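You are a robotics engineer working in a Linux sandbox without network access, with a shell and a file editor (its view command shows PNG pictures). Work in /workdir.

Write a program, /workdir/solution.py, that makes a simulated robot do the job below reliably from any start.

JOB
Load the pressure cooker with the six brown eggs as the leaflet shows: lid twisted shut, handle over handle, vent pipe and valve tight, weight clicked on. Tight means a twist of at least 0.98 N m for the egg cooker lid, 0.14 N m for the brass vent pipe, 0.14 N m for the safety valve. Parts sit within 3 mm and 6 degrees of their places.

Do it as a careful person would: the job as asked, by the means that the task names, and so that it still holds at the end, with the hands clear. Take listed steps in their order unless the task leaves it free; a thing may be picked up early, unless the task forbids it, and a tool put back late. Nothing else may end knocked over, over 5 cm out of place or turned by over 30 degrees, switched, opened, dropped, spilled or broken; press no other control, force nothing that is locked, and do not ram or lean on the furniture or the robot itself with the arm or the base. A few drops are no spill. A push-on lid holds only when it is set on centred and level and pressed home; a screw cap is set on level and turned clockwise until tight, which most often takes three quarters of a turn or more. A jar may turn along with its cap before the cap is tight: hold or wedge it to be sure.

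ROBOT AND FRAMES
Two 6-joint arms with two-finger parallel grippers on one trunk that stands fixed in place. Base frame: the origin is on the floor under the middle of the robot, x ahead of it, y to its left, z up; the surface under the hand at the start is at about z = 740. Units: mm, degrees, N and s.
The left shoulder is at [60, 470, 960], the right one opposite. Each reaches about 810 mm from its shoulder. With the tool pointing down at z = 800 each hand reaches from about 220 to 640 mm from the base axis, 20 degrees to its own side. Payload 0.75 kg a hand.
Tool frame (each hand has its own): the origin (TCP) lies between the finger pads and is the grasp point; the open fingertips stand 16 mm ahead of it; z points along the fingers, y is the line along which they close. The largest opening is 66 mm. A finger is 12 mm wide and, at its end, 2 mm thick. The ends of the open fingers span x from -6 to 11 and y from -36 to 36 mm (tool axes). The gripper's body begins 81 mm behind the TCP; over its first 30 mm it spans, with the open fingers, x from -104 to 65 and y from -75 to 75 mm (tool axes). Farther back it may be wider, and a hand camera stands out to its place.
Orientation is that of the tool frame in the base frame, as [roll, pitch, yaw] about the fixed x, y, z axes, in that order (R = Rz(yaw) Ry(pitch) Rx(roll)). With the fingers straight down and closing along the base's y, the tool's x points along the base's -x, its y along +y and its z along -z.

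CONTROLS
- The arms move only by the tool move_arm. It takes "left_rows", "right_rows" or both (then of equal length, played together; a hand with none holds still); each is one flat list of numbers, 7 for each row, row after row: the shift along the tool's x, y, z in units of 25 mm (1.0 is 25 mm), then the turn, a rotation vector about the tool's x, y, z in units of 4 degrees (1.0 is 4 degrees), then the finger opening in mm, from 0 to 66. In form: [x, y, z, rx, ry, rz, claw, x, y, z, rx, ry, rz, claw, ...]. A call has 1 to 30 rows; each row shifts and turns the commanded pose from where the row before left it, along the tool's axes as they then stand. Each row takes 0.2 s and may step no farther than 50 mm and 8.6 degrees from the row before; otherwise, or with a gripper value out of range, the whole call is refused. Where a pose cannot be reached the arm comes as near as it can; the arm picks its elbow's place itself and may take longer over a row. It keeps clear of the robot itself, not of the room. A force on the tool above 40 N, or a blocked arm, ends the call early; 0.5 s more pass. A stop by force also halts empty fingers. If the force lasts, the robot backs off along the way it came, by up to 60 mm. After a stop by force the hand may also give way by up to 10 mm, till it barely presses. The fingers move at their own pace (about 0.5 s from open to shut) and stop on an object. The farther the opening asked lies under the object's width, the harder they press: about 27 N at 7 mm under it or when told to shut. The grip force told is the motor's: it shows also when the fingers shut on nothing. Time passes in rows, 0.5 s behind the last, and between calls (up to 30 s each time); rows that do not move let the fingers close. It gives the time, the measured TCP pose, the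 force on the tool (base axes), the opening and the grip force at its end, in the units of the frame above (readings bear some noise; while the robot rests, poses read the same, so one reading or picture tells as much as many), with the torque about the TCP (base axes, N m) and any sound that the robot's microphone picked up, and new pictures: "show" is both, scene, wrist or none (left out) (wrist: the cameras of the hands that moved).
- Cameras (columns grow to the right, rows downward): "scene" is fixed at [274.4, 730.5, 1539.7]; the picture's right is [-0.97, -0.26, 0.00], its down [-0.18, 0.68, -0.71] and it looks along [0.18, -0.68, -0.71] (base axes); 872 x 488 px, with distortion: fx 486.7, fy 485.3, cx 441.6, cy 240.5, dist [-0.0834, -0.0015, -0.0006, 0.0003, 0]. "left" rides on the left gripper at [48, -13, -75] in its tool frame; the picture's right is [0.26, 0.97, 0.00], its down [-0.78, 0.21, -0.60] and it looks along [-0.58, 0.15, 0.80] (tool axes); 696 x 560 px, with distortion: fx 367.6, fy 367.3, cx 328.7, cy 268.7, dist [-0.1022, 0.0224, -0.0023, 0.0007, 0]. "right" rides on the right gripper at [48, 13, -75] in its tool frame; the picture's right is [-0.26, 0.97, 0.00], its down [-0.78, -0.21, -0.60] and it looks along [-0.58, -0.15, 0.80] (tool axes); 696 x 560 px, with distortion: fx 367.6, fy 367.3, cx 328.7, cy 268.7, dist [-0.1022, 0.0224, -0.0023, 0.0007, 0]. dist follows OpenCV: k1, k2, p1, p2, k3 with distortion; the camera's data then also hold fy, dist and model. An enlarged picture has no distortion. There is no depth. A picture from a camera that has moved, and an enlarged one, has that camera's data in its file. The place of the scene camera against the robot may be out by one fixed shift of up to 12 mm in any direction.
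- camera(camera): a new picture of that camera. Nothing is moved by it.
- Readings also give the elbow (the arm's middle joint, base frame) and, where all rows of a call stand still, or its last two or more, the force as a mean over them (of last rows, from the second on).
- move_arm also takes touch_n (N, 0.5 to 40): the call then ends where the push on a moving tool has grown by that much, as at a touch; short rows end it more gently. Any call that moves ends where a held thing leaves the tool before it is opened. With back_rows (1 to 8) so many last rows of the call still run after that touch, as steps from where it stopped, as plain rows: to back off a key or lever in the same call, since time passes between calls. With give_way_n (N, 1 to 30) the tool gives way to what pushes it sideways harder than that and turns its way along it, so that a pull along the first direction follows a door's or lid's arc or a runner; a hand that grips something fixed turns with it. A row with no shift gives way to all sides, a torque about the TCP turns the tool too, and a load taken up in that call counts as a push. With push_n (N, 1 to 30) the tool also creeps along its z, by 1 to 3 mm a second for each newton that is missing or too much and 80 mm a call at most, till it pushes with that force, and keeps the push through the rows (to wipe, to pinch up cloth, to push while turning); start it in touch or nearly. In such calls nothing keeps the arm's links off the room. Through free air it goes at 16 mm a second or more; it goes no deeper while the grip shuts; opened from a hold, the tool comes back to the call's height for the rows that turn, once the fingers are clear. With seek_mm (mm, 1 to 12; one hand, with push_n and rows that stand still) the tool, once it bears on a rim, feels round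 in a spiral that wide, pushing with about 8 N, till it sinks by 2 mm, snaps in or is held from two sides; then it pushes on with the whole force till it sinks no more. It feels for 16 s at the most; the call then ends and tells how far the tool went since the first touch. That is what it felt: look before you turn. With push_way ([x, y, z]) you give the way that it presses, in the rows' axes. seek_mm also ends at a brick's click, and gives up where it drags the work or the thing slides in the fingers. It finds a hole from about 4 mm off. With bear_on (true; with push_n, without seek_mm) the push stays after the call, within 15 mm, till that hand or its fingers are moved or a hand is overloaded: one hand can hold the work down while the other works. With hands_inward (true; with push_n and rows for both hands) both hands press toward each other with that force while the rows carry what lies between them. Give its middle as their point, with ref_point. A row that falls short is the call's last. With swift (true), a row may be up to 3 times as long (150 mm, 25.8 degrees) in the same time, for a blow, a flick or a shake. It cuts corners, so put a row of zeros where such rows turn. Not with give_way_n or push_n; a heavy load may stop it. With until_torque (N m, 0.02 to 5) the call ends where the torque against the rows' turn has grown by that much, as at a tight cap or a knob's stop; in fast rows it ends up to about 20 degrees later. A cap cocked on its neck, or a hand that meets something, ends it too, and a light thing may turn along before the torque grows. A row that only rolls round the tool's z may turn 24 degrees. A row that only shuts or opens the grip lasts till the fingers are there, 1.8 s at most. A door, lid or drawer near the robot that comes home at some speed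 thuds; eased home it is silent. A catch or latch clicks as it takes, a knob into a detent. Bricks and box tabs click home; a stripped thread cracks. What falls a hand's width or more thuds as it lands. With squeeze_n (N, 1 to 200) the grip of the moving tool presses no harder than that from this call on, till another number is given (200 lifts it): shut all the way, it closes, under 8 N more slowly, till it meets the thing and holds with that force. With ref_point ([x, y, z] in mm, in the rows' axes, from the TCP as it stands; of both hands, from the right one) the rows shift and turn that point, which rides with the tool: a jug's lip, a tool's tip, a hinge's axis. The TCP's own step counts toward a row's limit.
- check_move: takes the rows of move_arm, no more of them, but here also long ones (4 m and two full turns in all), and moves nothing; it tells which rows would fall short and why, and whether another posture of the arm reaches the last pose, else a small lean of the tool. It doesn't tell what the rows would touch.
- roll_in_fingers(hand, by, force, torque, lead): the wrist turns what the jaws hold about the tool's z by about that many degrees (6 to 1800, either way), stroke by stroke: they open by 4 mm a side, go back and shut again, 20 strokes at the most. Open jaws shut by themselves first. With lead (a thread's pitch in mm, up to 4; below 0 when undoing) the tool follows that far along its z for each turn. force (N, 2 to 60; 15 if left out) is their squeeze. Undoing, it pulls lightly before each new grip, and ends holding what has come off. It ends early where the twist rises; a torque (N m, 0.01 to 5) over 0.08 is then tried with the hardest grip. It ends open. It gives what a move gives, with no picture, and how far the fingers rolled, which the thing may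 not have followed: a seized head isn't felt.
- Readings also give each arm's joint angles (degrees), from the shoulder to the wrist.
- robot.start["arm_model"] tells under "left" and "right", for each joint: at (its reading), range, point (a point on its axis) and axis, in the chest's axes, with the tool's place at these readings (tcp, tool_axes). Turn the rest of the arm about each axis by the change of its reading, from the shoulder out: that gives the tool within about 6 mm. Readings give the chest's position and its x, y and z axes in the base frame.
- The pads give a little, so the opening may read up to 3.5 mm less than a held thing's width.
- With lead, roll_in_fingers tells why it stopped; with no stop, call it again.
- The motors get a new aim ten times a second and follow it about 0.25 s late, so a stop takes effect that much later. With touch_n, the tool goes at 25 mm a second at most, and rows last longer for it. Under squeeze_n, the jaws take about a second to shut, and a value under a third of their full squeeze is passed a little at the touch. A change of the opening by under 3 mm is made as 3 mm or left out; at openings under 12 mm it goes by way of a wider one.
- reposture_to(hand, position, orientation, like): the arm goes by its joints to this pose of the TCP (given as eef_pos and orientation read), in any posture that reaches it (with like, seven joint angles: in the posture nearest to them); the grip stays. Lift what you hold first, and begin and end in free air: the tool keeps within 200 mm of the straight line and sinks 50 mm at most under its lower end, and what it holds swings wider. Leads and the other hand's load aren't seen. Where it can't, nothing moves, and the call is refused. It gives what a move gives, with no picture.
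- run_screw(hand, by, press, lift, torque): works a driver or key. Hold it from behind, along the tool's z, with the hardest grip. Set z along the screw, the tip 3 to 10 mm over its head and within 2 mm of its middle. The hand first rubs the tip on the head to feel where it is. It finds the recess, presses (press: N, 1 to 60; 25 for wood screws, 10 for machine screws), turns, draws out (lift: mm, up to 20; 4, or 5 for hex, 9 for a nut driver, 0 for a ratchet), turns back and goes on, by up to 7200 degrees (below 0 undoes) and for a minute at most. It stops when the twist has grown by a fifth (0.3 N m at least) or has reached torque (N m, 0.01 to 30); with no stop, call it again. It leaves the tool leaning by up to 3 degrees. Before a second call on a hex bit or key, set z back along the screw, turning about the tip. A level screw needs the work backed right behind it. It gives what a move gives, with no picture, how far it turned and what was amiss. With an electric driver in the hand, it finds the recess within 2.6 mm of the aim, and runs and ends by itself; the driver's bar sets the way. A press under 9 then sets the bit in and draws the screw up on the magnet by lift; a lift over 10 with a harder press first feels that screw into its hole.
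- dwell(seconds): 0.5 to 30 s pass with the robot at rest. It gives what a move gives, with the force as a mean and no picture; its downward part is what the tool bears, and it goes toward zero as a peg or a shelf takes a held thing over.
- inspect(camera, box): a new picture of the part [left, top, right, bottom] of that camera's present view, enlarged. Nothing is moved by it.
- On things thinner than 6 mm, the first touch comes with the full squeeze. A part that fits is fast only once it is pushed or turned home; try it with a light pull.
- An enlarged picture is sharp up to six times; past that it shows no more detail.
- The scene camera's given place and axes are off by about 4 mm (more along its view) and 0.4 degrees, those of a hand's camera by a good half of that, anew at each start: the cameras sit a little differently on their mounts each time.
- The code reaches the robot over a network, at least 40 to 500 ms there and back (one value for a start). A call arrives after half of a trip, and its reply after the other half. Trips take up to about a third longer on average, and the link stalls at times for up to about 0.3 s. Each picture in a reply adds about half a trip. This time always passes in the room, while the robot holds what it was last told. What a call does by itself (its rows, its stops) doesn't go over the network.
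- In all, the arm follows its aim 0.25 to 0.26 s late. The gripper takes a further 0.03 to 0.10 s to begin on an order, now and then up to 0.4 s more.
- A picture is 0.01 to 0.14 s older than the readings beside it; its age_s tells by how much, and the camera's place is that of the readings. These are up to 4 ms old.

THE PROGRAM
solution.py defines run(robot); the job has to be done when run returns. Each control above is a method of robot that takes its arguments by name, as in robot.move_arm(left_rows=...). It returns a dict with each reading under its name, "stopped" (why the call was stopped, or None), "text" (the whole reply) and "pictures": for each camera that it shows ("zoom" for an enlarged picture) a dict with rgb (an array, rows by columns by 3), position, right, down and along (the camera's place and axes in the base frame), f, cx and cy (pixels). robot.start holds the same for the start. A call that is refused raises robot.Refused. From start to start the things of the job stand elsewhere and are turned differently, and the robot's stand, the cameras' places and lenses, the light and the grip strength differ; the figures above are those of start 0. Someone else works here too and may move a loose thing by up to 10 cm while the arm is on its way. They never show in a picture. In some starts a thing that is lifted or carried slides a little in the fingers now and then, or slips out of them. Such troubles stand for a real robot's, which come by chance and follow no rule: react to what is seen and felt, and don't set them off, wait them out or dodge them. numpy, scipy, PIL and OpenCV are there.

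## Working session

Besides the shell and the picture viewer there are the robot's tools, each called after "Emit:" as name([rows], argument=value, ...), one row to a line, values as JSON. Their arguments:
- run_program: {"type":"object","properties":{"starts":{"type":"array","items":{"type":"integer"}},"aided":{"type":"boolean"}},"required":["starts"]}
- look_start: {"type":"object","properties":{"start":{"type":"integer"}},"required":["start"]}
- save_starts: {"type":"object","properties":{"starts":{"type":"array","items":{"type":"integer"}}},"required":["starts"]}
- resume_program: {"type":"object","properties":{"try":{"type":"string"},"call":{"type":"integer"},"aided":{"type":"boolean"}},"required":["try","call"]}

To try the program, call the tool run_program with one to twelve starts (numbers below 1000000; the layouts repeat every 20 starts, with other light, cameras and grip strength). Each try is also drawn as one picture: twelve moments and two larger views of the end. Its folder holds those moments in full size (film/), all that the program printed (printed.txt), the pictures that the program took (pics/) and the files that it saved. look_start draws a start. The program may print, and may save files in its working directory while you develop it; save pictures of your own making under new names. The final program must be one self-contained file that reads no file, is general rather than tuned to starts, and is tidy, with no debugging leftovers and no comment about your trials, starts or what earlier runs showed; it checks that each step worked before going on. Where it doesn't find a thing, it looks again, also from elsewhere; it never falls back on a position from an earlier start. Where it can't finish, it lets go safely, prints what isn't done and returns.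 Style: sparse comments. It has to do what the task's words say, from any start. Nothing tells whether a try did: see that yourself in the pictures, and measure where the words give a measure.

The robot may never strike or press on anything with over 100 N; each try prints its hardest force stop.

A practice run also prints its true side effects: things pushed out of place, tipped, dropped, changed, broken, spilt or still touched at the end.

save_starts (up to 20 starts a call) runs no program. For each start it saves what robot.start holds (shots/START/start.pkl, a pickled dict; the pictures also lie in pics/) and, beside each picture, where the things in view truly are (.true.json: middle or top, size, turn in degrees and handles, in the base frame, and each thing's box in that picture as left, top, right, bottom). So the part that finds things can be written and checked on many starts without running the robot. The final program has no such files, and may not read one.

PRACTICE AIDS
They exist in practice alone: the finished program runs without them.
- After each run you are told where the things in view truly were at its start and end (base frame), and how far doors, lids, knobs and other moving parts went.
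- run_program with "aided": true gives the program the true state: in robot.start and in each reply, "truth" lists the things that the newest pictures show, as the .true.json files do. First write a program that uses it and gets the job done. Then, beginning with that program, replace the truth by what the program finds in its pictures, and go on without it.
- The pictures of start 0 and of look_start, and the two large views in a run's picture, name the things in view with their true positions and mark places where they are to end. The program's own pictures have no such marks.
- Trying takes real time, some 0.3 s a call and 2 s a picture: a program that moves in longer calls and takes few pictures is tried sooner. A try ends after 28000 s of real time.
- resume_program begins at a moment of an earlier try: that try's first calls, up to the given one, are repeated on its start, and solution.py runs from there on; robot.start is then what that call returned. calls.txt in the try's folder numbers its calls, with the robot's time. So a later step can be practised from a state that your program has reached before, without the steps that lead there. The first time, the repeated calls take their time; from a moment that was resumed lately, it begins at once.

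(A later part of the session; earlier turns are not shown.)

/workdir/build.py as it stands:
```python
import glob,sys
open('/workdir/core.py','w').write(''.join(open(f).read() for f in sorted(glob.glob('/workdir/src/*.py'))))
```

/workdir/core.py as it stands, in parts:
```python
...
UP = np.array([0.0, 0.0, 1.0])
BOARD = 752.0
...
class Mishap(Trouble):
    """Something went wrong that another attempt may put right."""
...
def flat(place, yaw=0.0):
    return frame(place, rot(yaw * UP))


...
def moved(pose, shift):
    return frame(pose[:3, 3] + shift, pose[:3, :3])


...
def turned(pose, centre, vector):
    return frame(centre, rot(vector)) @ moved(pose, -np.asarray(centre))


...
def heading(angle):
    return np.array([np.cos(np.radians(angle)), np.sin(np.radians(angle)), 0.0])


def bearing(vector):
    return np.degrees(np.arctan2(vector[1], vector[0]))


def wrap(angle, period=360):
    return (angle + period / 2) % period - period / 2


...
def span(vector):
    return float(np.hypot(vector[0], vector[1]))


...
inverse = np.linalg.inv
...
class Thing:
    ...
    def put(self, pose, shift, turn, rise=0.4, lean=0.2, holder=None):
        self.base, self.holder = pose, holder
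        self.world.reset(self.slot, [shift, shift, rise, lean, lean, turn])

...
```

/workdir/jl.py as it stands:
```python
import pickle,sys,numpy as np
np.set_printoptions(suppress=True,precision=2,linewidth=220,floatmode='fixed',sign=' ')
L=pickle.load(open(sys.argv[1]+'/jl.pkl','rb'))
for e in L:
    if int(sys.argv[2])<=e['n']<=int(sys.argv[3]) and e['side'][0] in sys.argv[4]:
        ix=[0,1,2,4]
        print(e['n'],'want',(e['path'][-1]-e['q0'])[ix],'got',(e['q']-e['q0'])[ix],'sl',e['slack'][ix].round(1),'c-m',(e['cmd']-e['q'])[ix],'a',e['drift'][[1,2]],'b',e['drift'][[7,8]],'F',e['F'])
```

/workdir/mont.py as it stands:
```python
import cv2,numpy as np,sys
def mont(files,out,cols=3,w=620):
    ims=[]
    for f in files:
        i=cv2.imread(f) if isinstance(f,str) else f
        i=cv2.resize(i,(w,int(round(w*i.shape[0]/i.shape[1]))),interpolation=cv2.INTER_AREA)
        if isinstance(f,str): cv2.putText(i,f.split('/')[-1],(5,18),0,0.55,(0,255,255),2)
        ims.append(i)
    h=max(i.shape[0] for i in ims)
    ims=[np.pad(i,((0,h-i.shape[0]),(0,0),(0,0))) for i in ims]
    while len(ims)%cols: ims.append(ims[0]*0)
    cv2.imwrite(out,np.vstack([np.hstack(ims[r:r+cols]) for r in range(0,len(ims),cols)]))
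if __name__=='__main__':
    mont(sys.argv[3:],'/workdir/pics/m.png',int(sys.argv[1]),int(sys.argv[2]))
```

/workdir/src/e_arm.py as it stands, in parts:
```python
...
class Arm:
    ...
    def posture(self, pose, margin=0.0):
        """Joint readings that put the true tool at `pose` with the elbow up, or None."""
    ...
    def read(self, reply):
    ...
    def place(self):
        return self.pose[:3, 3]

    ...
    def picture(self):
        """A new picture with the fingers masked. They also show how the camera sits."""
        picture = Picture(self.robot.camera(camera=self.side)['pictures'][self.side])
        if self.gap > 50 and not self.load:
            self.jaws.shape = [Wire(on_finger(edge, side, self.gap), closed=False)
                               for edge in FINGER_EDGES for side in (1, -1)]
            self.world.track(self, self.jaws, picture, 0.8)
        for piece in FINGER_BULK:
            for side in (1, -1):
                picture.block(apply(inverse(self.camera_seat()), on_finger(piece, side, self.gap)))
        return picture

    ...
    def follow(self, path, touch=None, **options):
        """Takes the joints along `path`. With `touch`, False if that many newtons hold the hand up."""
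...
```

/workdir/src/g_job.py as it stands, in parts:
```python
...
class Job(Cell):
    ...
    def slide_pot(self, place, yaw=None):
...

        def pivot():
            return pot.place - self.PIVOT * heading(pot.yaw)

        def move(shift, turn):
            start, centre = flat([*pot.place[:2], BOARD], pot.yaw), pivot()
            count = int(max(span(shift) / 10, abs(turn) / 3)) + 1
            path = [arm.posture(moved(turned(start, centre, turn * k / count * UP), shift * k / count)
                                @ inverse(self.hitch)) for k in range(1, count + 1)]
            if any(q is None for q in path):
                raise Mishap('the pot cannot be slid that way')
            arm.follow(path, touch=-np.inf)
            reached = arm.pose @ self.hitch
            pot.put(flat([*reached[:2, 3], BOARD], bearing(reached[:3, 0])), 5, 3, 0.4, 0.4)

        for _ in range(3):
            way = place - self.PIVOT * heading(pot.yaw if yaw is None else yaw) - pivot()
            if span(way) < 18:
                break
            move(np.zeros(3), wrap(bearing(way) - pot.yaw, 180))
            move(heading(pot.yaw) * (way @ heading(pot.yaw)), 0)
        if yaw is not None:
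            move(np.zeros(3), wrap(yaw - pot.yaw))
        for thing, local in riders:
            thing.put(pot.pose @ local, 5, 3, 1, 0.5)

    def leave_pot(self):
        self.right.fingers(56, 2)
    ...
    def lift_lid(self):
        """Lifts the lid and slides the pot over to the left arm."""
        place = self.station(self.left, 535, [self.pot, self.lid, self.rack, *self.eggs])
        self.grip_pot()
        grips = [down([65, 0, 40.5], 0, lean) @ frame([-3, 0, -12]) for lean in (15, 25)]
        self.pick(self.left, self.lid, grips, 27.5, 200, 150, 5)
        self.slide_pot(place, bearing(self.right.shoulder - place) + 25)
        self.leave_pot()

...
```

```bash
cd /workdir; cat runs/024_start26/log.txt | sed 's/  */ /g' | cut -c1-210 | head -60
```

```text
 [329] r n6 at [ 316.6 -240.5 917.1] lag [-1. 1.5 -4.7 -0.7 0.2 0.3] F [ 4.4 4.4 -0.7] M [-0.04, 0.08, -0.08] gap 65.9
 look 57 [330] right at [ 316.6 -240.5 917.1]
 lid 0.63/2/51 [551.5 268.2 752.1] 216.0; pot 0.87/1/352 [ 443.4 -112.7 751.6] 225.4; egg 1 0.82/1/43; egg 3 0.63/0/45; egg 4 0.77/1/42; egg 6 0.78/1/45
 [331] r n3 at [ 316.6 -240.4 870. ] lag [ 0.9 0.5 2.7 0.3 -0. -0.1] F [ 1. -0.8 1.7] M [-0.06, 0.06, -0.01] gap 51.1
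 look 58 [332] right at [ 316.6 -240.4 870. ]
 NO fingers 0.40/6/83; pot 0.74/2/346 [ 442.6 -113.6 751.6] 225.3; egg 1 0.79/1/32; egg 3 0.71/0/46; egg 4 0.67/1/27; egg 6 0.82/0/44
 [333] r n2 at [ 316.3 -238.4 862.5] lag [ 0.9 -1.5 0.3 0.1 0.2 -0.3] F [0.4 0.8 3.1] M [-0.09, -0.01, 0.0] gap 44.8 supp 0.4
 [334] r n2 at [ 316.5 -239.2 855.9] lag [ 0.7 -0.8 -0.1 -0.1 0.1 0. ] F [-0.3 2.4 2.6] M [-0.11, 0.03, -0.03] gap 44.8 supp 0.0
 [335] r n2 at [ 316.8 -239.3 849.2] lag [ 0.4 -0.7 -0.4 -0.1 0.1 0. ] F [1. 2. 3.1] M [-0.06, 0.03, -0.02] gap 44.8 supp 0.2
 [336] r n2 at [ 317.1 -238.8 842.1] lag [ 0. -1.2 -0.4 -0.2 0.1 -0. ] F [0.6 0.8 2.3] M [-0.05, 0.03, -0.05] gap 44.8 supp -0.6
 [337] r n2 at [ 317.5 -240.6 834.7] lag [-0.3 0.5 -0.1 0.1 -0.3 -0.1] F [-0.5 -0.1 1.9] M [-0.01, 0.01, 0.04] gap 44.8 supp -0.6
 [338] r n2 at [ 318. -240.8 827.8] lag [-0.8 0.7 -0.2 0. -0.2 -0. ] F [0.9 0.7 3.5] M [-0.07, 0.05, 0.08] gap 44.8 supp 1.0
 [339] r fingers 0 {'squeeze_n': 200} gap 29.9 force 33.2 at [ 317.9 -240.8 827.5]
 [340] r fingers 0 {} gap 29.9 force 32.7 at [ 317.9 -240.7 827.5]
 [341] l n25 at [499.1 223.7 885.8] lag [-0.5 6. 4.1 -0.6 -0.8 0.3] F [-10.5 4. 0.3] M [0.06, -0.09, 0.05] gap 66.1
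 look 59 [342] left at [499.1 223.7 885.8]
 lid 0.87/8/151 [552.5 268.1 752. ] 215.6; pot 0.65/2/57 [ 444.9 -111.4 751.6] 225.6; weight 0.68/3/32 [383.3 237.7 751.9]; safety valve 0.78/5/70 [383.4 302.5 764.1] 0.1
 [343] l n3 at [498. 231.3 849.8] lag [ 2.4 -0.2 -0.1 0.3 -0.3 0.2] F [ 0.5 -0.3 2.9] M [0.06, 0.07, -0.01] gap 43.0
 look 60 [344] left at [498. 231.3 849.8]
 lid 0.90/7/166 [553.2 268.6 751.9] 215.3; safety valve 0.71/3/70 [383.2 302.4 764. ] 0.0
 [345] l n2 at [500.3 232.9 841.8] lag [ 0.1 -1.8 0.6 -0.3 -0.1 0. ] F [-9. 4.1 1. ] M [0.02, 0.07, 0.05] gap 43.0 supp -2.7
 [346] l n2 at [499.5 232.3 834.7] lag [ 0.8 -1.1 0.2 0. 0.3 -0.3] F [1.1 0.5 2.8] M [0.09, 0.01, 0.02] gap 43.0 supp -0.5
 [347] l n2 at [500.1 230.4 826.6] lag [ 0.2 0.8 0.7 0.3 0. -0.1] F [-8.8 3.9 1.3] M [0.08, 0.13, 0.01] gap 43.0 supp -1.7
 [348] l n2 at [500.8 229. 818.6] lag [-0.5 2.1 1.2 0.2 0. -0. ] F [-4.7 3. 1.9] M [0.0, 0.1, 0.08] gap 43.0 supp -1.0
 [349] l n2 at [499. 230.5 812. ] lag [ 1.3 0.6 0.3 -0. 0. 0.5] F [ 1.6 -0.9 3.1] M [-0.04, 0.1, 0.08] gap 43.0 supp 0.2
 [350] l n2 at [498.4 231.2 802.6] lag [ 1.9 -0.1 2.2 -0.3 -0.6 0.1] F [-3.5 1.2 2.5] M [-0.02, 0.08, -0.1] gap 43.0 supp -0.3
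 [351] l fingers 0 {'squeeze_n': 200} gap 27.5 force 33.5 at [498.4 231.2 802.4]
 [352] l fingers 0 {} gap 27.5 force 33.4 at [498.4 231.2 802.4]
 NOTE gripped: lid est [553.2 268.6 752. ] yaw 215.3 tilt 0.0 [-0. -0.] | true [548.9 271.6 752. ] yaw 215 tilt 0 z [752.0, 806.0] 
 [354] l n16 at [499.2 233.7 941.5] lag [-0.6 -2.6 10.8 -0.7 -1.4 -0.4] F [ 1.4 -0.2 -7.4] M [-0.14, 0.03, -0.06] gap 27.5
 look 61 [355] left at [499.2 233.7 941.5]
 lid 0.74/1/136 [77.7 1.1 31.6] 181.1 t14.5
 NOTE lifted: lid est [552.5 272.5 889.6] yaw 214.5 tilt 2.1 [ 2. -0.3] | true [549.9 274.6 887. ] yaw 215 tilt 1 z [887.0, 950.0] 
 [357] r n19 at [ 502.1 -293.2 827.7] lag [ 1.8 -0.4 0.4 -0.2 -0.5 -0.2] F [-10.2 -4.8 0.7] M [-0.1, -0.34, -0.02] gap 29.9 supp -1.8
 [358] r n21 at [ 475.3 -108.1 827.4] lag [-9.5 13.3 0.8 0.6 0.1 1.6] F [-10.1 -13.4 1.9] M [0.21, -0.03, 0.05] gap 29.9 supp -0.6
(robot,cls,resume))
 ~^^^^^^^^^^^^^^^^^^^^^^^^^
 File "solution.py", line 4, in job
 c.lift_lid(); check('lifted'); c.set_lid(); check('lidon'); c.turn_lid(); check('turned')
 ~~~~~~~~~~^^
 File "/workdir/core.py", line 1147, in lift_lid
 self.slide_pot(place, bearing(self.right.shoulder - place) + 25)
 ~~~~~~~~~~~~~~^^^^^^^^^^^^^^^^^^^^^^^^^^^^^^^^^^^^^^^^^^^^^^^^^^
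 File "/workdir/core.py", line 1052, in slide_pot
 move(np.zeros(3), wrap(bearing(way) - pot.yaw, 180))
 ~~~~^^^^^^^^^^^^^^^^^^^^^^^^^^^^^^^^^^^^^^^^^^^^^^^^
 File "/workdir/core.py", line 1043, in move
 raise Mishap('the pot cannot be slid that way')
core.Mishap: the pot cannot be slid that way

calls 358 looks 61 cpu 3 wall 122
```

```bash
cd /workdir; python3 - <<'EOF'
p='src/g_job.py'; s=open(p).read()
a=s.index("        def pivot():"); b=s.index("        for thing, local in riders")
s=s[:a]+'''        def pivot():
            return pot.place - self.PIVOT * heading(pot.yaw)

        def haul(poses):
            path = [arm.posture(pose) for pose in poses]
            if any(q is None for q in path):
                raise Mishap('the pot cannot be slid that way')
            arm.follow(path, touch=-np.inf)

        def move(shift, turn):
            start, centre = flat([*pot.place[:2], BOARD], pot.yaw) @ inverse(self.hitch), pivot()
            count = int(max(span(shift) / 10, abs(turn) / 3)) + 1
            poses = [moved(turned(start, centre, turn * k / count * UP), shift * k / count) for k in range(1, count + 1)]
            haul(poses)
            if span(arm.lag) > 5:
                haul([moved(poses[-1], arm.lag[:3] * [part, part, 0]) for part in (0.5, 1)])
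            reached = arm.pose @ self.hitch
            pot.put(flat([*reached[:2, 3], BOARD], bearing(reached[:3, 0])), 5, 3, 0.4, 0.4)

        way = place - self.PIVOT * heading(pot.yaw if yaw is None else yaw) - pivot()
        if span(way) > 15:
            move(np.zeros(3), wrap(bearing(way) - pot.yaw, 180))
            move(heading(pot.yaw) * (way @ heading(pot.yaw)), 0)
        if yaw is not None:
            move(np.zeros(3), wrap(yaw - pot.yaw))
'''+s[b:]
s=s.replace("27.5, 200, 150, 5)","27.5, 200, 150, 3)")
open(p,'w').write(s)
p='src/e_arm.py'; s=open(p).read()
s=s.replace("if self.gap > 50 and not self.load:","if self.gap > 62 and not self.load:")
open(p,'w').write(s)
EOF
python3 build.py
```

```text
(no output)
```

Emit:
resume_program(try="023_start26", call=328, aided=true)

```text
start 26: the program ran to its end; ended at 711 s after 106 calls; force stops 0; side effects: none; picture: runs/025_start26/film.png
truly, at the start (base frame, mm): egg rack middle [570.0, -275.0, 797.0], turned -90.0 degrees; brown egg middle [433.0, -270.0, 785.0], turned -90.0 degrees; brown egg middle [433.0, -335.0, 785.0], turned -90.0 degrees; brown egg middle [433.0, -400.0, 785.0], turned -90.0 degrees; brown egg middle [371.0, -270.0, 785.0], turned -90.0 degrees; brown egg middle [371.0, -335.0, 785.0], turned -90.0 degrees; brown egg middle [371.0, -400.0, 785.0], turned -90.0 degrees; egg cooker lid middle [502.0, 237.0, 779.0], turned -55.0 degrees; brass vent pipe middle [380.0, 370.0, 777.0], turned -90.0 degrees; safety valve middle [380.0, 305.0, 768.0], turned -90.0 degrees; whistle weight middle [380.0, 240.0, 770.0], turned -90.0 degrees; egg cooker pot middle [508.0, -51.0, 802.0], turned -50.0 degrees; cooker parts board middle [500.0, -20.0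, 754.0], turned -90.0 degrees
truly, at the end (base frame, mm): egg cooker lid middle [433.0, 17.0, 869.0], turned -4.0 degrees; brass vent pipe middle [380.0, 370.0, 777.0], turned -90.0 degrees; safety valve middle [380.0, 305.0, 768.0], turned -90.0 degrees; egg cooker pot middle [427.0, 28.0, 802.0], turned -12.0 degrees; cooker parts board middle [500.0, -20.0, 754.0], turned -90.0 degrees
calls 434 looks 73 cpu 10 wall 322
```

```bash
cd /workdir; cat runs/025_start26/log.txt | sed 's/  */ /g' | cut -c1-200 | tail -n +32 | grep -v "n2 at.*supp -\?[012]\.[0-9]$"
```

```text
 lid 0.74/0/140 [76.9 -0. 33.3] 180.1 t14.8
 NOTE lifted: lid est [552.8 272.2 890.8] yaw 215.5 tilt 1.2 [ 1.1 -0.5] | true [549.9 273.6 888. ] yaw 215 tilt 1 z [888.0, 949.0] 
 [357] r n19 at [ 498. -296.9 827.2] lag [ 0.6 -1.1 0.3 -0.1 -0.5 -0.1] F [-10.8 -2.6 0.4] M [0.11, -0.45, -0.08] gap 29.9 supp -2.3
 [358] r n21 at [ 474.9 -109.4 826.8] lag [-10.5 14.2 0.6 0.7 0. 1.4] F [-10.3 -13.8 1.5] M [0.21, -0.09, 0.04] gap 29.9 supp -1.2
 [359] r n2 at [467.2 -94.1 826.7] lag [-13.5 13.3 0.6 0.8 0. 1.7] F [ -9.5 -13.4 -0.5] M [0.02, -0.45, 0.08] gap 29.9 supp -3.2
 [360] r n6 at [416. -99. 826.6] lag [-7.5 4.1 0.8 0.2 0.2 0.7] F [10.1 8. -0.9] M [-0.05, 0.11, 0.12] gap 29.9 supp -3.6
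 [362] r fingers 56 {} gap 55.8 force 0.0 at [402.1 -89.5 826.1]
 [363] r n6 at [403.8 -87.5 910.4] lag [-1.7 -2. 5.7 0.6 -0.4 0.4] F [-1.5 -0.9 -4.6] M [-0.01, -0.07, -0.04] gap 55.8
 [364] r n4 at [ 412.2 -91. 1023.3] lag [ 2.4 0.4 -3.3 -0. 0. -0.2] F [-0.4 -1.9 -4.7] M [0.0, -0.07, -0.08] gap 55.8
 look 62 [365] right at [ 412.2 -91. 1023.3]
 lid 0.72/8/145 [77. -0. 32.8] 179.7 t15.0; pot 0.85/4/246 [442.8 73.1 751.9] 259.6; rack 0.82/2/51 [442. 72.6 755.6] 48.4; egg 1 0.82/1/60; egg 2 0.80/0/38; egg 3 0.77/1/46; egg 4 0.69/0/52; egg 5 0.
== checkpoint lifted call 365
 [366] r n6 at [ 282. -117.1 978.8] lag [-0.7 0.9 1.3 0.2 0.3 -0.3] F [5.2 6.5 1. ] M [-0.02, 0.07, 0.08] gap 65.9
 look 63 [367] right at [ 282. -117.1 978.8]
 lid 0.50/4/103 [77. -0.1 32. ] 179.8 t15.1; pot 0.74/2/266 [442.9 74.5 751.8] 259.6; egg 1 0.81/0/52; egg 4 0.68/1/25; egg 6 0.80/1/49
 [368] l n14 at [455.9 15.6 961.1] lag [ 0.3 1. -4.4 -0. 0.2 -0.1] F [-11.4 11.4 -6.2] M [-0.04, 0.04, -0.1] gap 27.5
 [369] l n5 at [459.6 11.3 930.1] lag [ 1.9 -0.2 2.3 -0.3 -0.1 0.2] F [-3.6 3. -1.4] M [0.06, 0.04, 0.09] gap 27.5
 look 64 [370] left at [459.6 11.3 930.1]
 lid 0.71/6/144 [77.3 -0. 33.1] 180.2 t14.4
 look 65 [371] right at [ 282.1 -117. 978.9]
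 lid 0.65/9/177 [77.2 -0. 33.6] 180.4 t14.9; pot 0.72/2/183 [444. 76.6 751.8] 259.1
 NOTE over: lid est [442.8 74.8 876.5] yaw 284.8 tilt 0.6 [0.6 0.1] | true [441.9 76.5 873. ] yaw 285 tilt 1 z [873.0, 932.0] 
 [375] l n3 at [461.1 15.6 906.2] lag [ 0.8 -2.4 4.9 -0.4 -0.3 0.1] F [-0.2 -0.7 -5.6] M [-0.17, -0.07, 0.08] gap 27.5 supp -4.7
 look 66 [376] right at [ 281.7 -117. 979.3]
 lid 0.69/3/179 [77.3 -0. 33.8] 180.8 t15.0; pot 0.75/3/100 [444.4 76.8 751.9] 259.0
 NOTE close: lid est [443.1 79.7 853.8] yaw 284.7 tilt 0.7 [ 0.6 -0.4] | true [440.9 80.5 852. ] yaw 285 tilt 1 z [852.0, 911.0] 
 [381] l n2 at [463.4 13.1 894.4] lag [-1. 0.3 -5.9 0.1 0.1 -0.1] F [ 5.7 -3.4 9.9] M [0.43, 0.11, 0.06] gap 27.5 supp 10.8
 NOTE set down: lid est [445.4 76.4 841.6] yaw 285.0 tilt 0.1 [-0. 0.1] | true [442.9 78.2 842. ] yaw 286 tilt 0 z [842.0, 897.0] 
 [383] l fingers 50 {} gap 49.7 force 0.1 at [463.1 12.9 894.5]
 [384] l n9 at [458.5 18.2 971.4] lag [-0.9 0.6 -6.7 0.4 0.6 0. ] F [-1. 1.6 -3. ] M [-0.1, 0.01, -0.1] gap 49.7
 look 67 [385] right at [ 281.8 -117. 979.3]
 lid 0.80/0/178 [445.8 76.2 840.8] 284.8; pot 0.63/2/76 [444.4 76.7 751.9] 258.9
 look 68 [386] left at [458.4 18.3 971.4]
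 lid 0.70/2/151 [445.7 76.3 840.8] 285.1
 NOTE released: lid est [445.7 76.3 840.8] yaw 285.1 tilt 0.5 [0.2 0.4] | true [442.9 77.2 842. ] yaw 286 tilt 0 z [842.0, 897.0] 
 NOTE released: pot est [444.5 76.6 751.9] yaw 258.9 tilt 0.1 [-0.1 0.1] | true [442.4 77.8 752. ] yaw 260 tilt 0 z [752.0, 852.0] 
== checkpoint lidon call 388
 [389] l n6 at [466.2 196.1 936.3] lag [ 1.1 -1.9 -4. 0.3 0.3 -0.7] F [ 8.6 -4.9 -0.7] M [0.07, 0.1, 0.0] gap 65.5
 look 69 [390] left at [466.2 196.1 936.3]
 fingers 0.85/1/74; lid 0.66/12/228 [445.7 76. 841.2] 285.3; pot 0.72/6/79 [444.9 76.9 752. ] 259.1
 [391] l n3 at [465.6 192.3 888.4] lag [ 1.9 2.1 3.7 0.3 -0.4 0.4] F [-2.1 1.5 1.1] M [-0.01, 0.13, 0.08] gap 65.5
 look 70 [392] left at [465.6 192.3 888.4]
 fingers 0.88/1/75; NO lid 0.22/2/205 [445.5 75.9 841.2] 285.3; pot 0.56/3/103 [444.9 76.7 752. ] 259.1
 [394] l n3 at [467.1 195. 875.5] lag [ 0.4 -0.6 -1.2 -0. 0.2 0.3] F [ 0.4 -0.3 3.5] M [0.06, 0.07, 0.01] gap 65.5 supp 0.6
 [395] l n3 at [467.3 194.5 867.5] lag [ 0.2 -0.1 0. 0.1 -0. -0.2] F [ 1.8 -0.2 2.6] M [0.04, 0.09, 0.0] gap 65.5 supp -0.3
 [399] l fingers 0 {'squeeze_n': 200} gap 59.8 force 33.0 at [467.6 194.9 846.5]
 [400] l fingers 0 {} gap 59.8 force 32.7 at [467.7 194.9 846.4]
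 [401] r n10 at [482.9 -76.8 959.5] lag [-3.6 2.7 2.2 -0.2 -0.5 0.6] F [-13.9 -8.2 -3.3] M [-0.03, -0.05, -0.11] gap 65.9
 look 71 [402] right at [482.9 -76.8 959.5]
 lid 0.80/3/231 [445.3 75.9 841.1] 285.4; pot 0.55/6/54 [444.9 76.3 752.1] 259.1
 [403] r n3 at [484.5 -68.2 923.4] lag [ 0.4 -0.6 -0.9 -0.1 0.5 -0.2] F [2.4 1. 3. ] M [-0.01, 0.12, -0.03] gap 43.7
 look 72 [404] right at [484.5 -68.2 923.4]
 lid 0.73/8/198 [445.3 75.9 841.5] 285.4; pot 0.56/2/55 [445.1 76.2 752.2] 259.1
 [408] r n3 at [485.8 -68.1 895.8] lag [-0.8 -0.7 -3.3 -0.1 0.3 -0.1] F [12.6 9.8 0.8] M [-0.03, 0.03, -0.06] gap 43.7 supp -2.1
 [409] r n3 at [484.5 -69.4 883.8] lag [0.6 0.6 1.2 0. 0. 0. ] F [0.9 1.9 0.5] M [0.08, -0.02, 0.0] gap 43.7 supp -2.2
 NOTE ready: lid est [445.3 75.8 841.5] yaw 285.4 tilt 0.4 [0.2 0.4] | true [442.9 77.2 842. ] yaw 286 tilt 0 z [842.0, 897.0] 
 [412] r n4 at [473.1 -74.9 874. ] lag [-2.7 2.3 3.1 -0.1 0.3 0.4] F [13.9 9.7 -1.8] M [0.0, 0.07, 0.09] gap 44.1 supp -4.4
 NOTE turning: lid est [445.3 75.8 841.5] yaw 285.4 tilt 0.4 [0.2 0.4] | true [442.8 78. 842. ] yaw 283 tilt 0 z [842.0, 896.0] 
 NOTE turning: pot est [445.1 76.2 752.2] yaw 259.1 tilt 0.3 [-0.3 0.1] | true [442.4 77.8 752. ] yaw 260 tilt 0 z [752.0, 852.0] 
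 [415] r n4 at [461.3 -77.2 874.3] lag [-5.1 2.7 2.8 -0.2 0.2 0.5] F [15.7 10.1 -1.6] M [0.02, 0.07, 0.12] gap 44.3 supp -4.2
 NOTE turning: lid est [445.3 75.8 841.5] yaw 285.4 tilt 0.4 [0.2 0.4] | true [441.8 77.8 842. ] yaw 279 tilt 0 z [842.0, 896.0] 
 NOTE turning: pot est [445.1 76.2 752.2] yaw 259.1 tilt 0.3 [-0.3 0.1] | true [442.4 77.8 752. ] yaw 260 tilt 0 z [752.0, 852.0] 
 [418] r n4 at [447.4 -79.8 875.3] lag [-5.6 5.1 1.9 -0.2 0.9 0.8] F [10.7 8.6 -3.7] M [0.14, -0.09, 0.1] gap 44.5 supp -6.3
 NOTE turning: lid est [445.3 75.8 841.5] yaw 285.4 tilt 0.4 [0.2 0.4] | true [442.9 77.4 842. ] yaw 273 tilt 0 z [842.0, 896.0] 
 NOTE turning: pot est [445.1 76.2 752.2] yaw 259.1 tilt 0.3 [-0.3 0.1] | true [442.3 77.6 752. ] yaw 259 tilt 0 z [752.0, 852.0] 
 [421] r n4 at [436. -80.1 875.6] lag [-8.6 6.4 1.6 -0.2 1. 0.9] F [13.7 7.7 -2.1] M [0.0, 0.06, 0.18] gap 44.5 supp -4.7
 NOTE turning: lid est [445.3 75.8 841.5] yaw 285.4 tilt 0.4 [0.2 0.4] | true [440. 76.5 842. ] yaw 270 tilt 0 z [842.0, 896.0] 
 NOTE turning: pot est [445.1 76.2 752.2] yaw 259.1 tilt 0.3 [-0.3 0.1] | true [440.3 76.6 752. ] yaw 259 tilt 0 z [752.0, 852.0] 
 [424] r n4 at [423.6 -80.2 876.3] lag [-10.4 8.9 0.9 0. 1.1 1.1] F [13.7 8.4 -3.2] M [-0.01, 0.06, 0.17] gap 44.5 supp -5.8
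 NOTE turning: lid est [445.3 75.8 841.5] yaw 285.4 tilt 0.4 [0.2 0.4] | true [438.1 75.4 842. ] yaw 266 tilt 0 z [842.0, 896.0] 
 NOTE turning: pot est [445.1 76.2 752.2] yaw 259.1 tilt 0.3 [-0.3 0.1] | true [438.1 75.4 752. ] yaw 258 tilt 0 z [752.0, 852.0] 
 [427] r fingers 66 {} gap 66.1 force 0.1 at [413.1 -73.6 875.4]
 [428] l fingers 66 {} gap 66.1 force 0.0 at [466.3 192.1 846.6]
 [429] l n5 at [466.9 192.8 914.3] lag [-0.6 -0.8 2.5 -0.1 0. -0.1] F [ 0.3 0.2 -5. ] M [-0.06, -0.09, 0.0] gap 66.1
 [430] r n4 at [411.4 -73.7 933.4] lag [ 1.7 0. 2.1 -0.2 -0.1 0.4] F [ 0.9 -1.4 -5.5] M [0.09, -0.05, 0.03] gap 66.1
 look 73 [431] right at [411.4 -73.7 933.4]
 lid 0.68/8/241 [439.5 74. 842. ] 265.6; NO pot 0.32/9/81 [447.1 66.4 752.2] 254.3
 NOTE turned: lid est [439.5 74. 842. ] yaw 265.6 tilt 0.1 [0.1 0.1] | true [437.1 75.4 842. ] yaw 266 tilt 0 z [842.0, 896.0] 
 NOTE turned: pot est [445.4 76.3 752.2] yaw 259.1 tilt 0.3 [-0.3 0.1] | true [437.1 75.4 752. ] yaw 258 tilt 0 z [752.0, 852.0] 
== checkpoint turned call 433
 TRUTH lid [437.1 75.4 842. ] 266.0 tilt 0 [842.0, 896.0] {}
 TRUTH vent pipe [380. 370. 764.] 0 tilt 0 [756.0, 798.0] {}
 TRUTH safety valve [380. 305. 764.] 270.0 tilt 0 [756.0, 780.0] {}
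 TRUTH pot [437.1 75.4 752. ] 258.0 tilt 0 [752.0, 852.0] {}
calls 434 looks 73 cpu 10 wall 322
```

```bash
cd /workdir; grep -E "^ +\[3(6[0-1]|7[2-9]|80)\]" runs/025_start26/log.txt | sed 's/  */ /g'; python3 jl.py runs/025_start26 354 381 l; grep -n "holder" src/*.py
```

```text
 [360] r n6 at [416. -99. 826.6] lag [-7.5 4.1 0.8 0.2 0.2 0.7] F [10.1 8. -0.9] M [-0.05, 0.11, 0.12] gap 29.9 supp -3.6
 [361] r n2 at [413.4 -98.6 826.6] lag [-12.5 7.8 0.7 0.3 0.3 1.4] F [10.5 4.9 1.1] M [0.07, 0.28, 0.08] gap 29.9 supp -1.6
 [373] l n2 at [462.1 14.2 921.1] lag [-0.2 -1. 1.7 -0.3 -0.1 0.1] F [ 14.4 -14.8 -2.5] M [-0.05, 0.12, -0.06] gap 27.5 supp -1.9
 [374] l n2 at [463. 13.6 920.4] lag [-1.1 -0.4 -3.3 -0. 0.2 0. ] F [ 11.9 -12.8 -1.9] M [-0.08, 0.08, 0.07] gap 27.5 supp -1.3
 [375] l n3 at [461.1 15.6 906.2] lag [ 0.8 -2.4 4.9 -0.4 -0.3 0.1] F [-0.2 -0.7 -5.6] M [-0.17, -0.07, 0.08] gap 27.5 supp -4.7
 [378] l n2 at [464. 14. 902.3] lag [-1.6 -0.6 -0.8 0.1 0.3 -0.4] F [-4.7 5.2 -1.9] M [-0.2, -0.06, -0.03] gap 27.5 supp -1.0
 [379] l n2 at [462.9 12.7 897.8] lag [-0.5 0.7 -0.6 0.3 0.2 -0.2] F [ 1.4 -1.2 0.2] M [-0.01, 0.04, 0.03] gap 27.5 supp 1.1
 [380] l n2 at [463.2 13.2 894.6] lag [-0.8 0.2 -1.8 -0. 0.1 -0.1] F [-9.3 11.5 0.1] M [-0.04, -0.35, 0.17] gap 27.5 supp 1.0
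354 want [  0.00  -8.95 -13.32  21.71] got [ -0.20  -7.74 -13.33  21.74] sl [-0.20 -1.00 -1.00  1.00] c-m [ 0.13 -1.81 -0.47 -0.10] a [-0.12  0.01] b [ 0.48  0.49] F [ 0.80 -1.30 -7.60]
368 want [ 22.88   8.85 -18.46 -12.23] got [ 23.03   9.04 -19.65 -11.40] sl [ 1.00  1.00 -1.00 -1.00] c-m [ 0.16 -0.63  0.69 -1.12] a [-1.11 -0.01] b [ 0.67  0.50] F [-11.40  11.40  -6.20]
369 want [-0.12  2.20  1.35 -3.42] got [ 0.04  1.94  2.23 -3.80] sl [-0.00  1.00  1.00 -1.00] c-m [-0.27 -0.34  0.71 -0.68] a [-1.45  1.10] b [ 0.86  0.49] F [-3.60  3.00 -1.40]
373 want [-0.02 -0.80  2.64 -2.21] got [-0.07 -0.73  2.79 -2.19] sl [-0.20 -1.00  1.00 -1.00] c-m [-0.14 -2.11  0.72 -0.80] a [-1.22  0.50] b [ 0.81  0.37] F [ 14.40 -14.80  -2.50]
374 want [ 0.04 -0.05  0.93 -1.12] got [-0.01 -0.06  0.31 -0.60] sl [ 0.10 -1.00  1.00 -1.00] c-m [-0.04 -2.13  1.38 -1.28] a [-1.24  0.40] b [ 0.90  0.36] F [ 11.90 -12.80  -1.90]
375 want [ 0.06  0.06  1.64 -1.58] got [-0.04 -0.06  2.73 -2.02] sl [ 0.60 -0.50  1.00 -1.00] c-m [ 0.13 -1.54 -0.03 -0.57] a [-1.28  0.70] b [ 0.82  0.36] F [-0.20 -0.70 -5.60]
378 want [ 0.17  0.15  0.62 -1.49] got [ 0.06 -0.00  0.79 -1.82] sl [ 1.00  0.80  1.00 -1.00] c-m [ 0.27 -0.13  0.29 -0.43] a [-0.94  0.09] b [ 0.82  0.36] F [-4.70  5.20 -1.90]
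379 want [ 0.11  0.26  0.46 -0.40] got [ 0.12  0.14  0.61 -0.79] sl [ 1.00  1.00  1.00 -1.00] c-m [ 0.26 -0.02  0.27 -0.25] a [-0.95  0.05] b [ 0.82  0.36] F [ 1.40 -1.20  0.20]
380 want [-0.01  0.24  0.45 -0.33] got [-0.02  0.34 -0.07  0.01] sl [ 0.90  1.00  1.00 -1.00] c-m [ 0.24 -0.16  0.93 -0.85] a [-0.93  0.02] b [ 0.86  0.39] F [-9.30 11.50  0.10]
381 want [ 0.00  0.04  1.09 -1.04] got [-0.05  0.04 -0.01 -0.05] sl [ 0.90  1.00  1.00 -1.00] c-m [ 0.28 -0.09  1.76 -1.67] a [-1.00  0.27] b [ 0.90  0.40] F [ 5.70 -3.40  9.90]
src/d_world.py:22:        self.base, self.holder, self.shown = None, None, True
src/d_world.py:27:    def put(self, pose, shift, turn, rise=0.4, lean=0.2, holder=None):
src/d_world.py:28:        self.base, self.holder = pose, holder
src/d_world.py:37:        return self.holder.pose @ self.local if self.holder else self.local
src/d_world.py:51:        if not self.holder:
src/d_world.py:53:        hand, hand_link = self.holder.linked()
src/d_world.py:124:            self.state[thing.slot] = between(thing.base, inverse(thing.holder.pose) @ guess if thing.holder else guess)
src/d_world.py:217:            for rise in (-2, -1, 0, 1, 2) if thing.holder and blur > 4 else (0,):
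src/d_world.py:233:            self.loosen(thing.slot, SLIP if thing.holder else NUDGE)
src/d_world.py:250:                   for other in self.present() if other not in things[len(found):] and not other.holder):
src/d_world.py:252:            before = thing.base, thing.holder, self.state.copy(), self.cover.copy()
src/d_world.py:263:                thing.base, thing.holder, self.state, self.cover = before
src/f_cell.py:29:        things = sorted(self.world.present(), key=lambda thing: (not thing.holder, -thing.radius))
src/f_cell.py:31:            self.world.loosen(thing.slot, 0.1 * SLIP * bool(thing.holder))
src/f_cell.py:71:        top = max(thing.heights()[1] for thing in self.world.present() if not thing.holder)
src/f_cell.py:93:                   if thing not in skip and not thing.holder)
src/g_job.py:31:                  if thing is not pot and not thing.holder and span(thing.place - pot.place) < POT_MOUTH]
```

```bash
cd /workdir; python3 mont.py 2 800 runs/025_start26/look066.jpg runs/025_start26/look070.jpg runs/025_start26/look073.jpg runs/025_start26/look064.jpg
```

```text
(no output)
```

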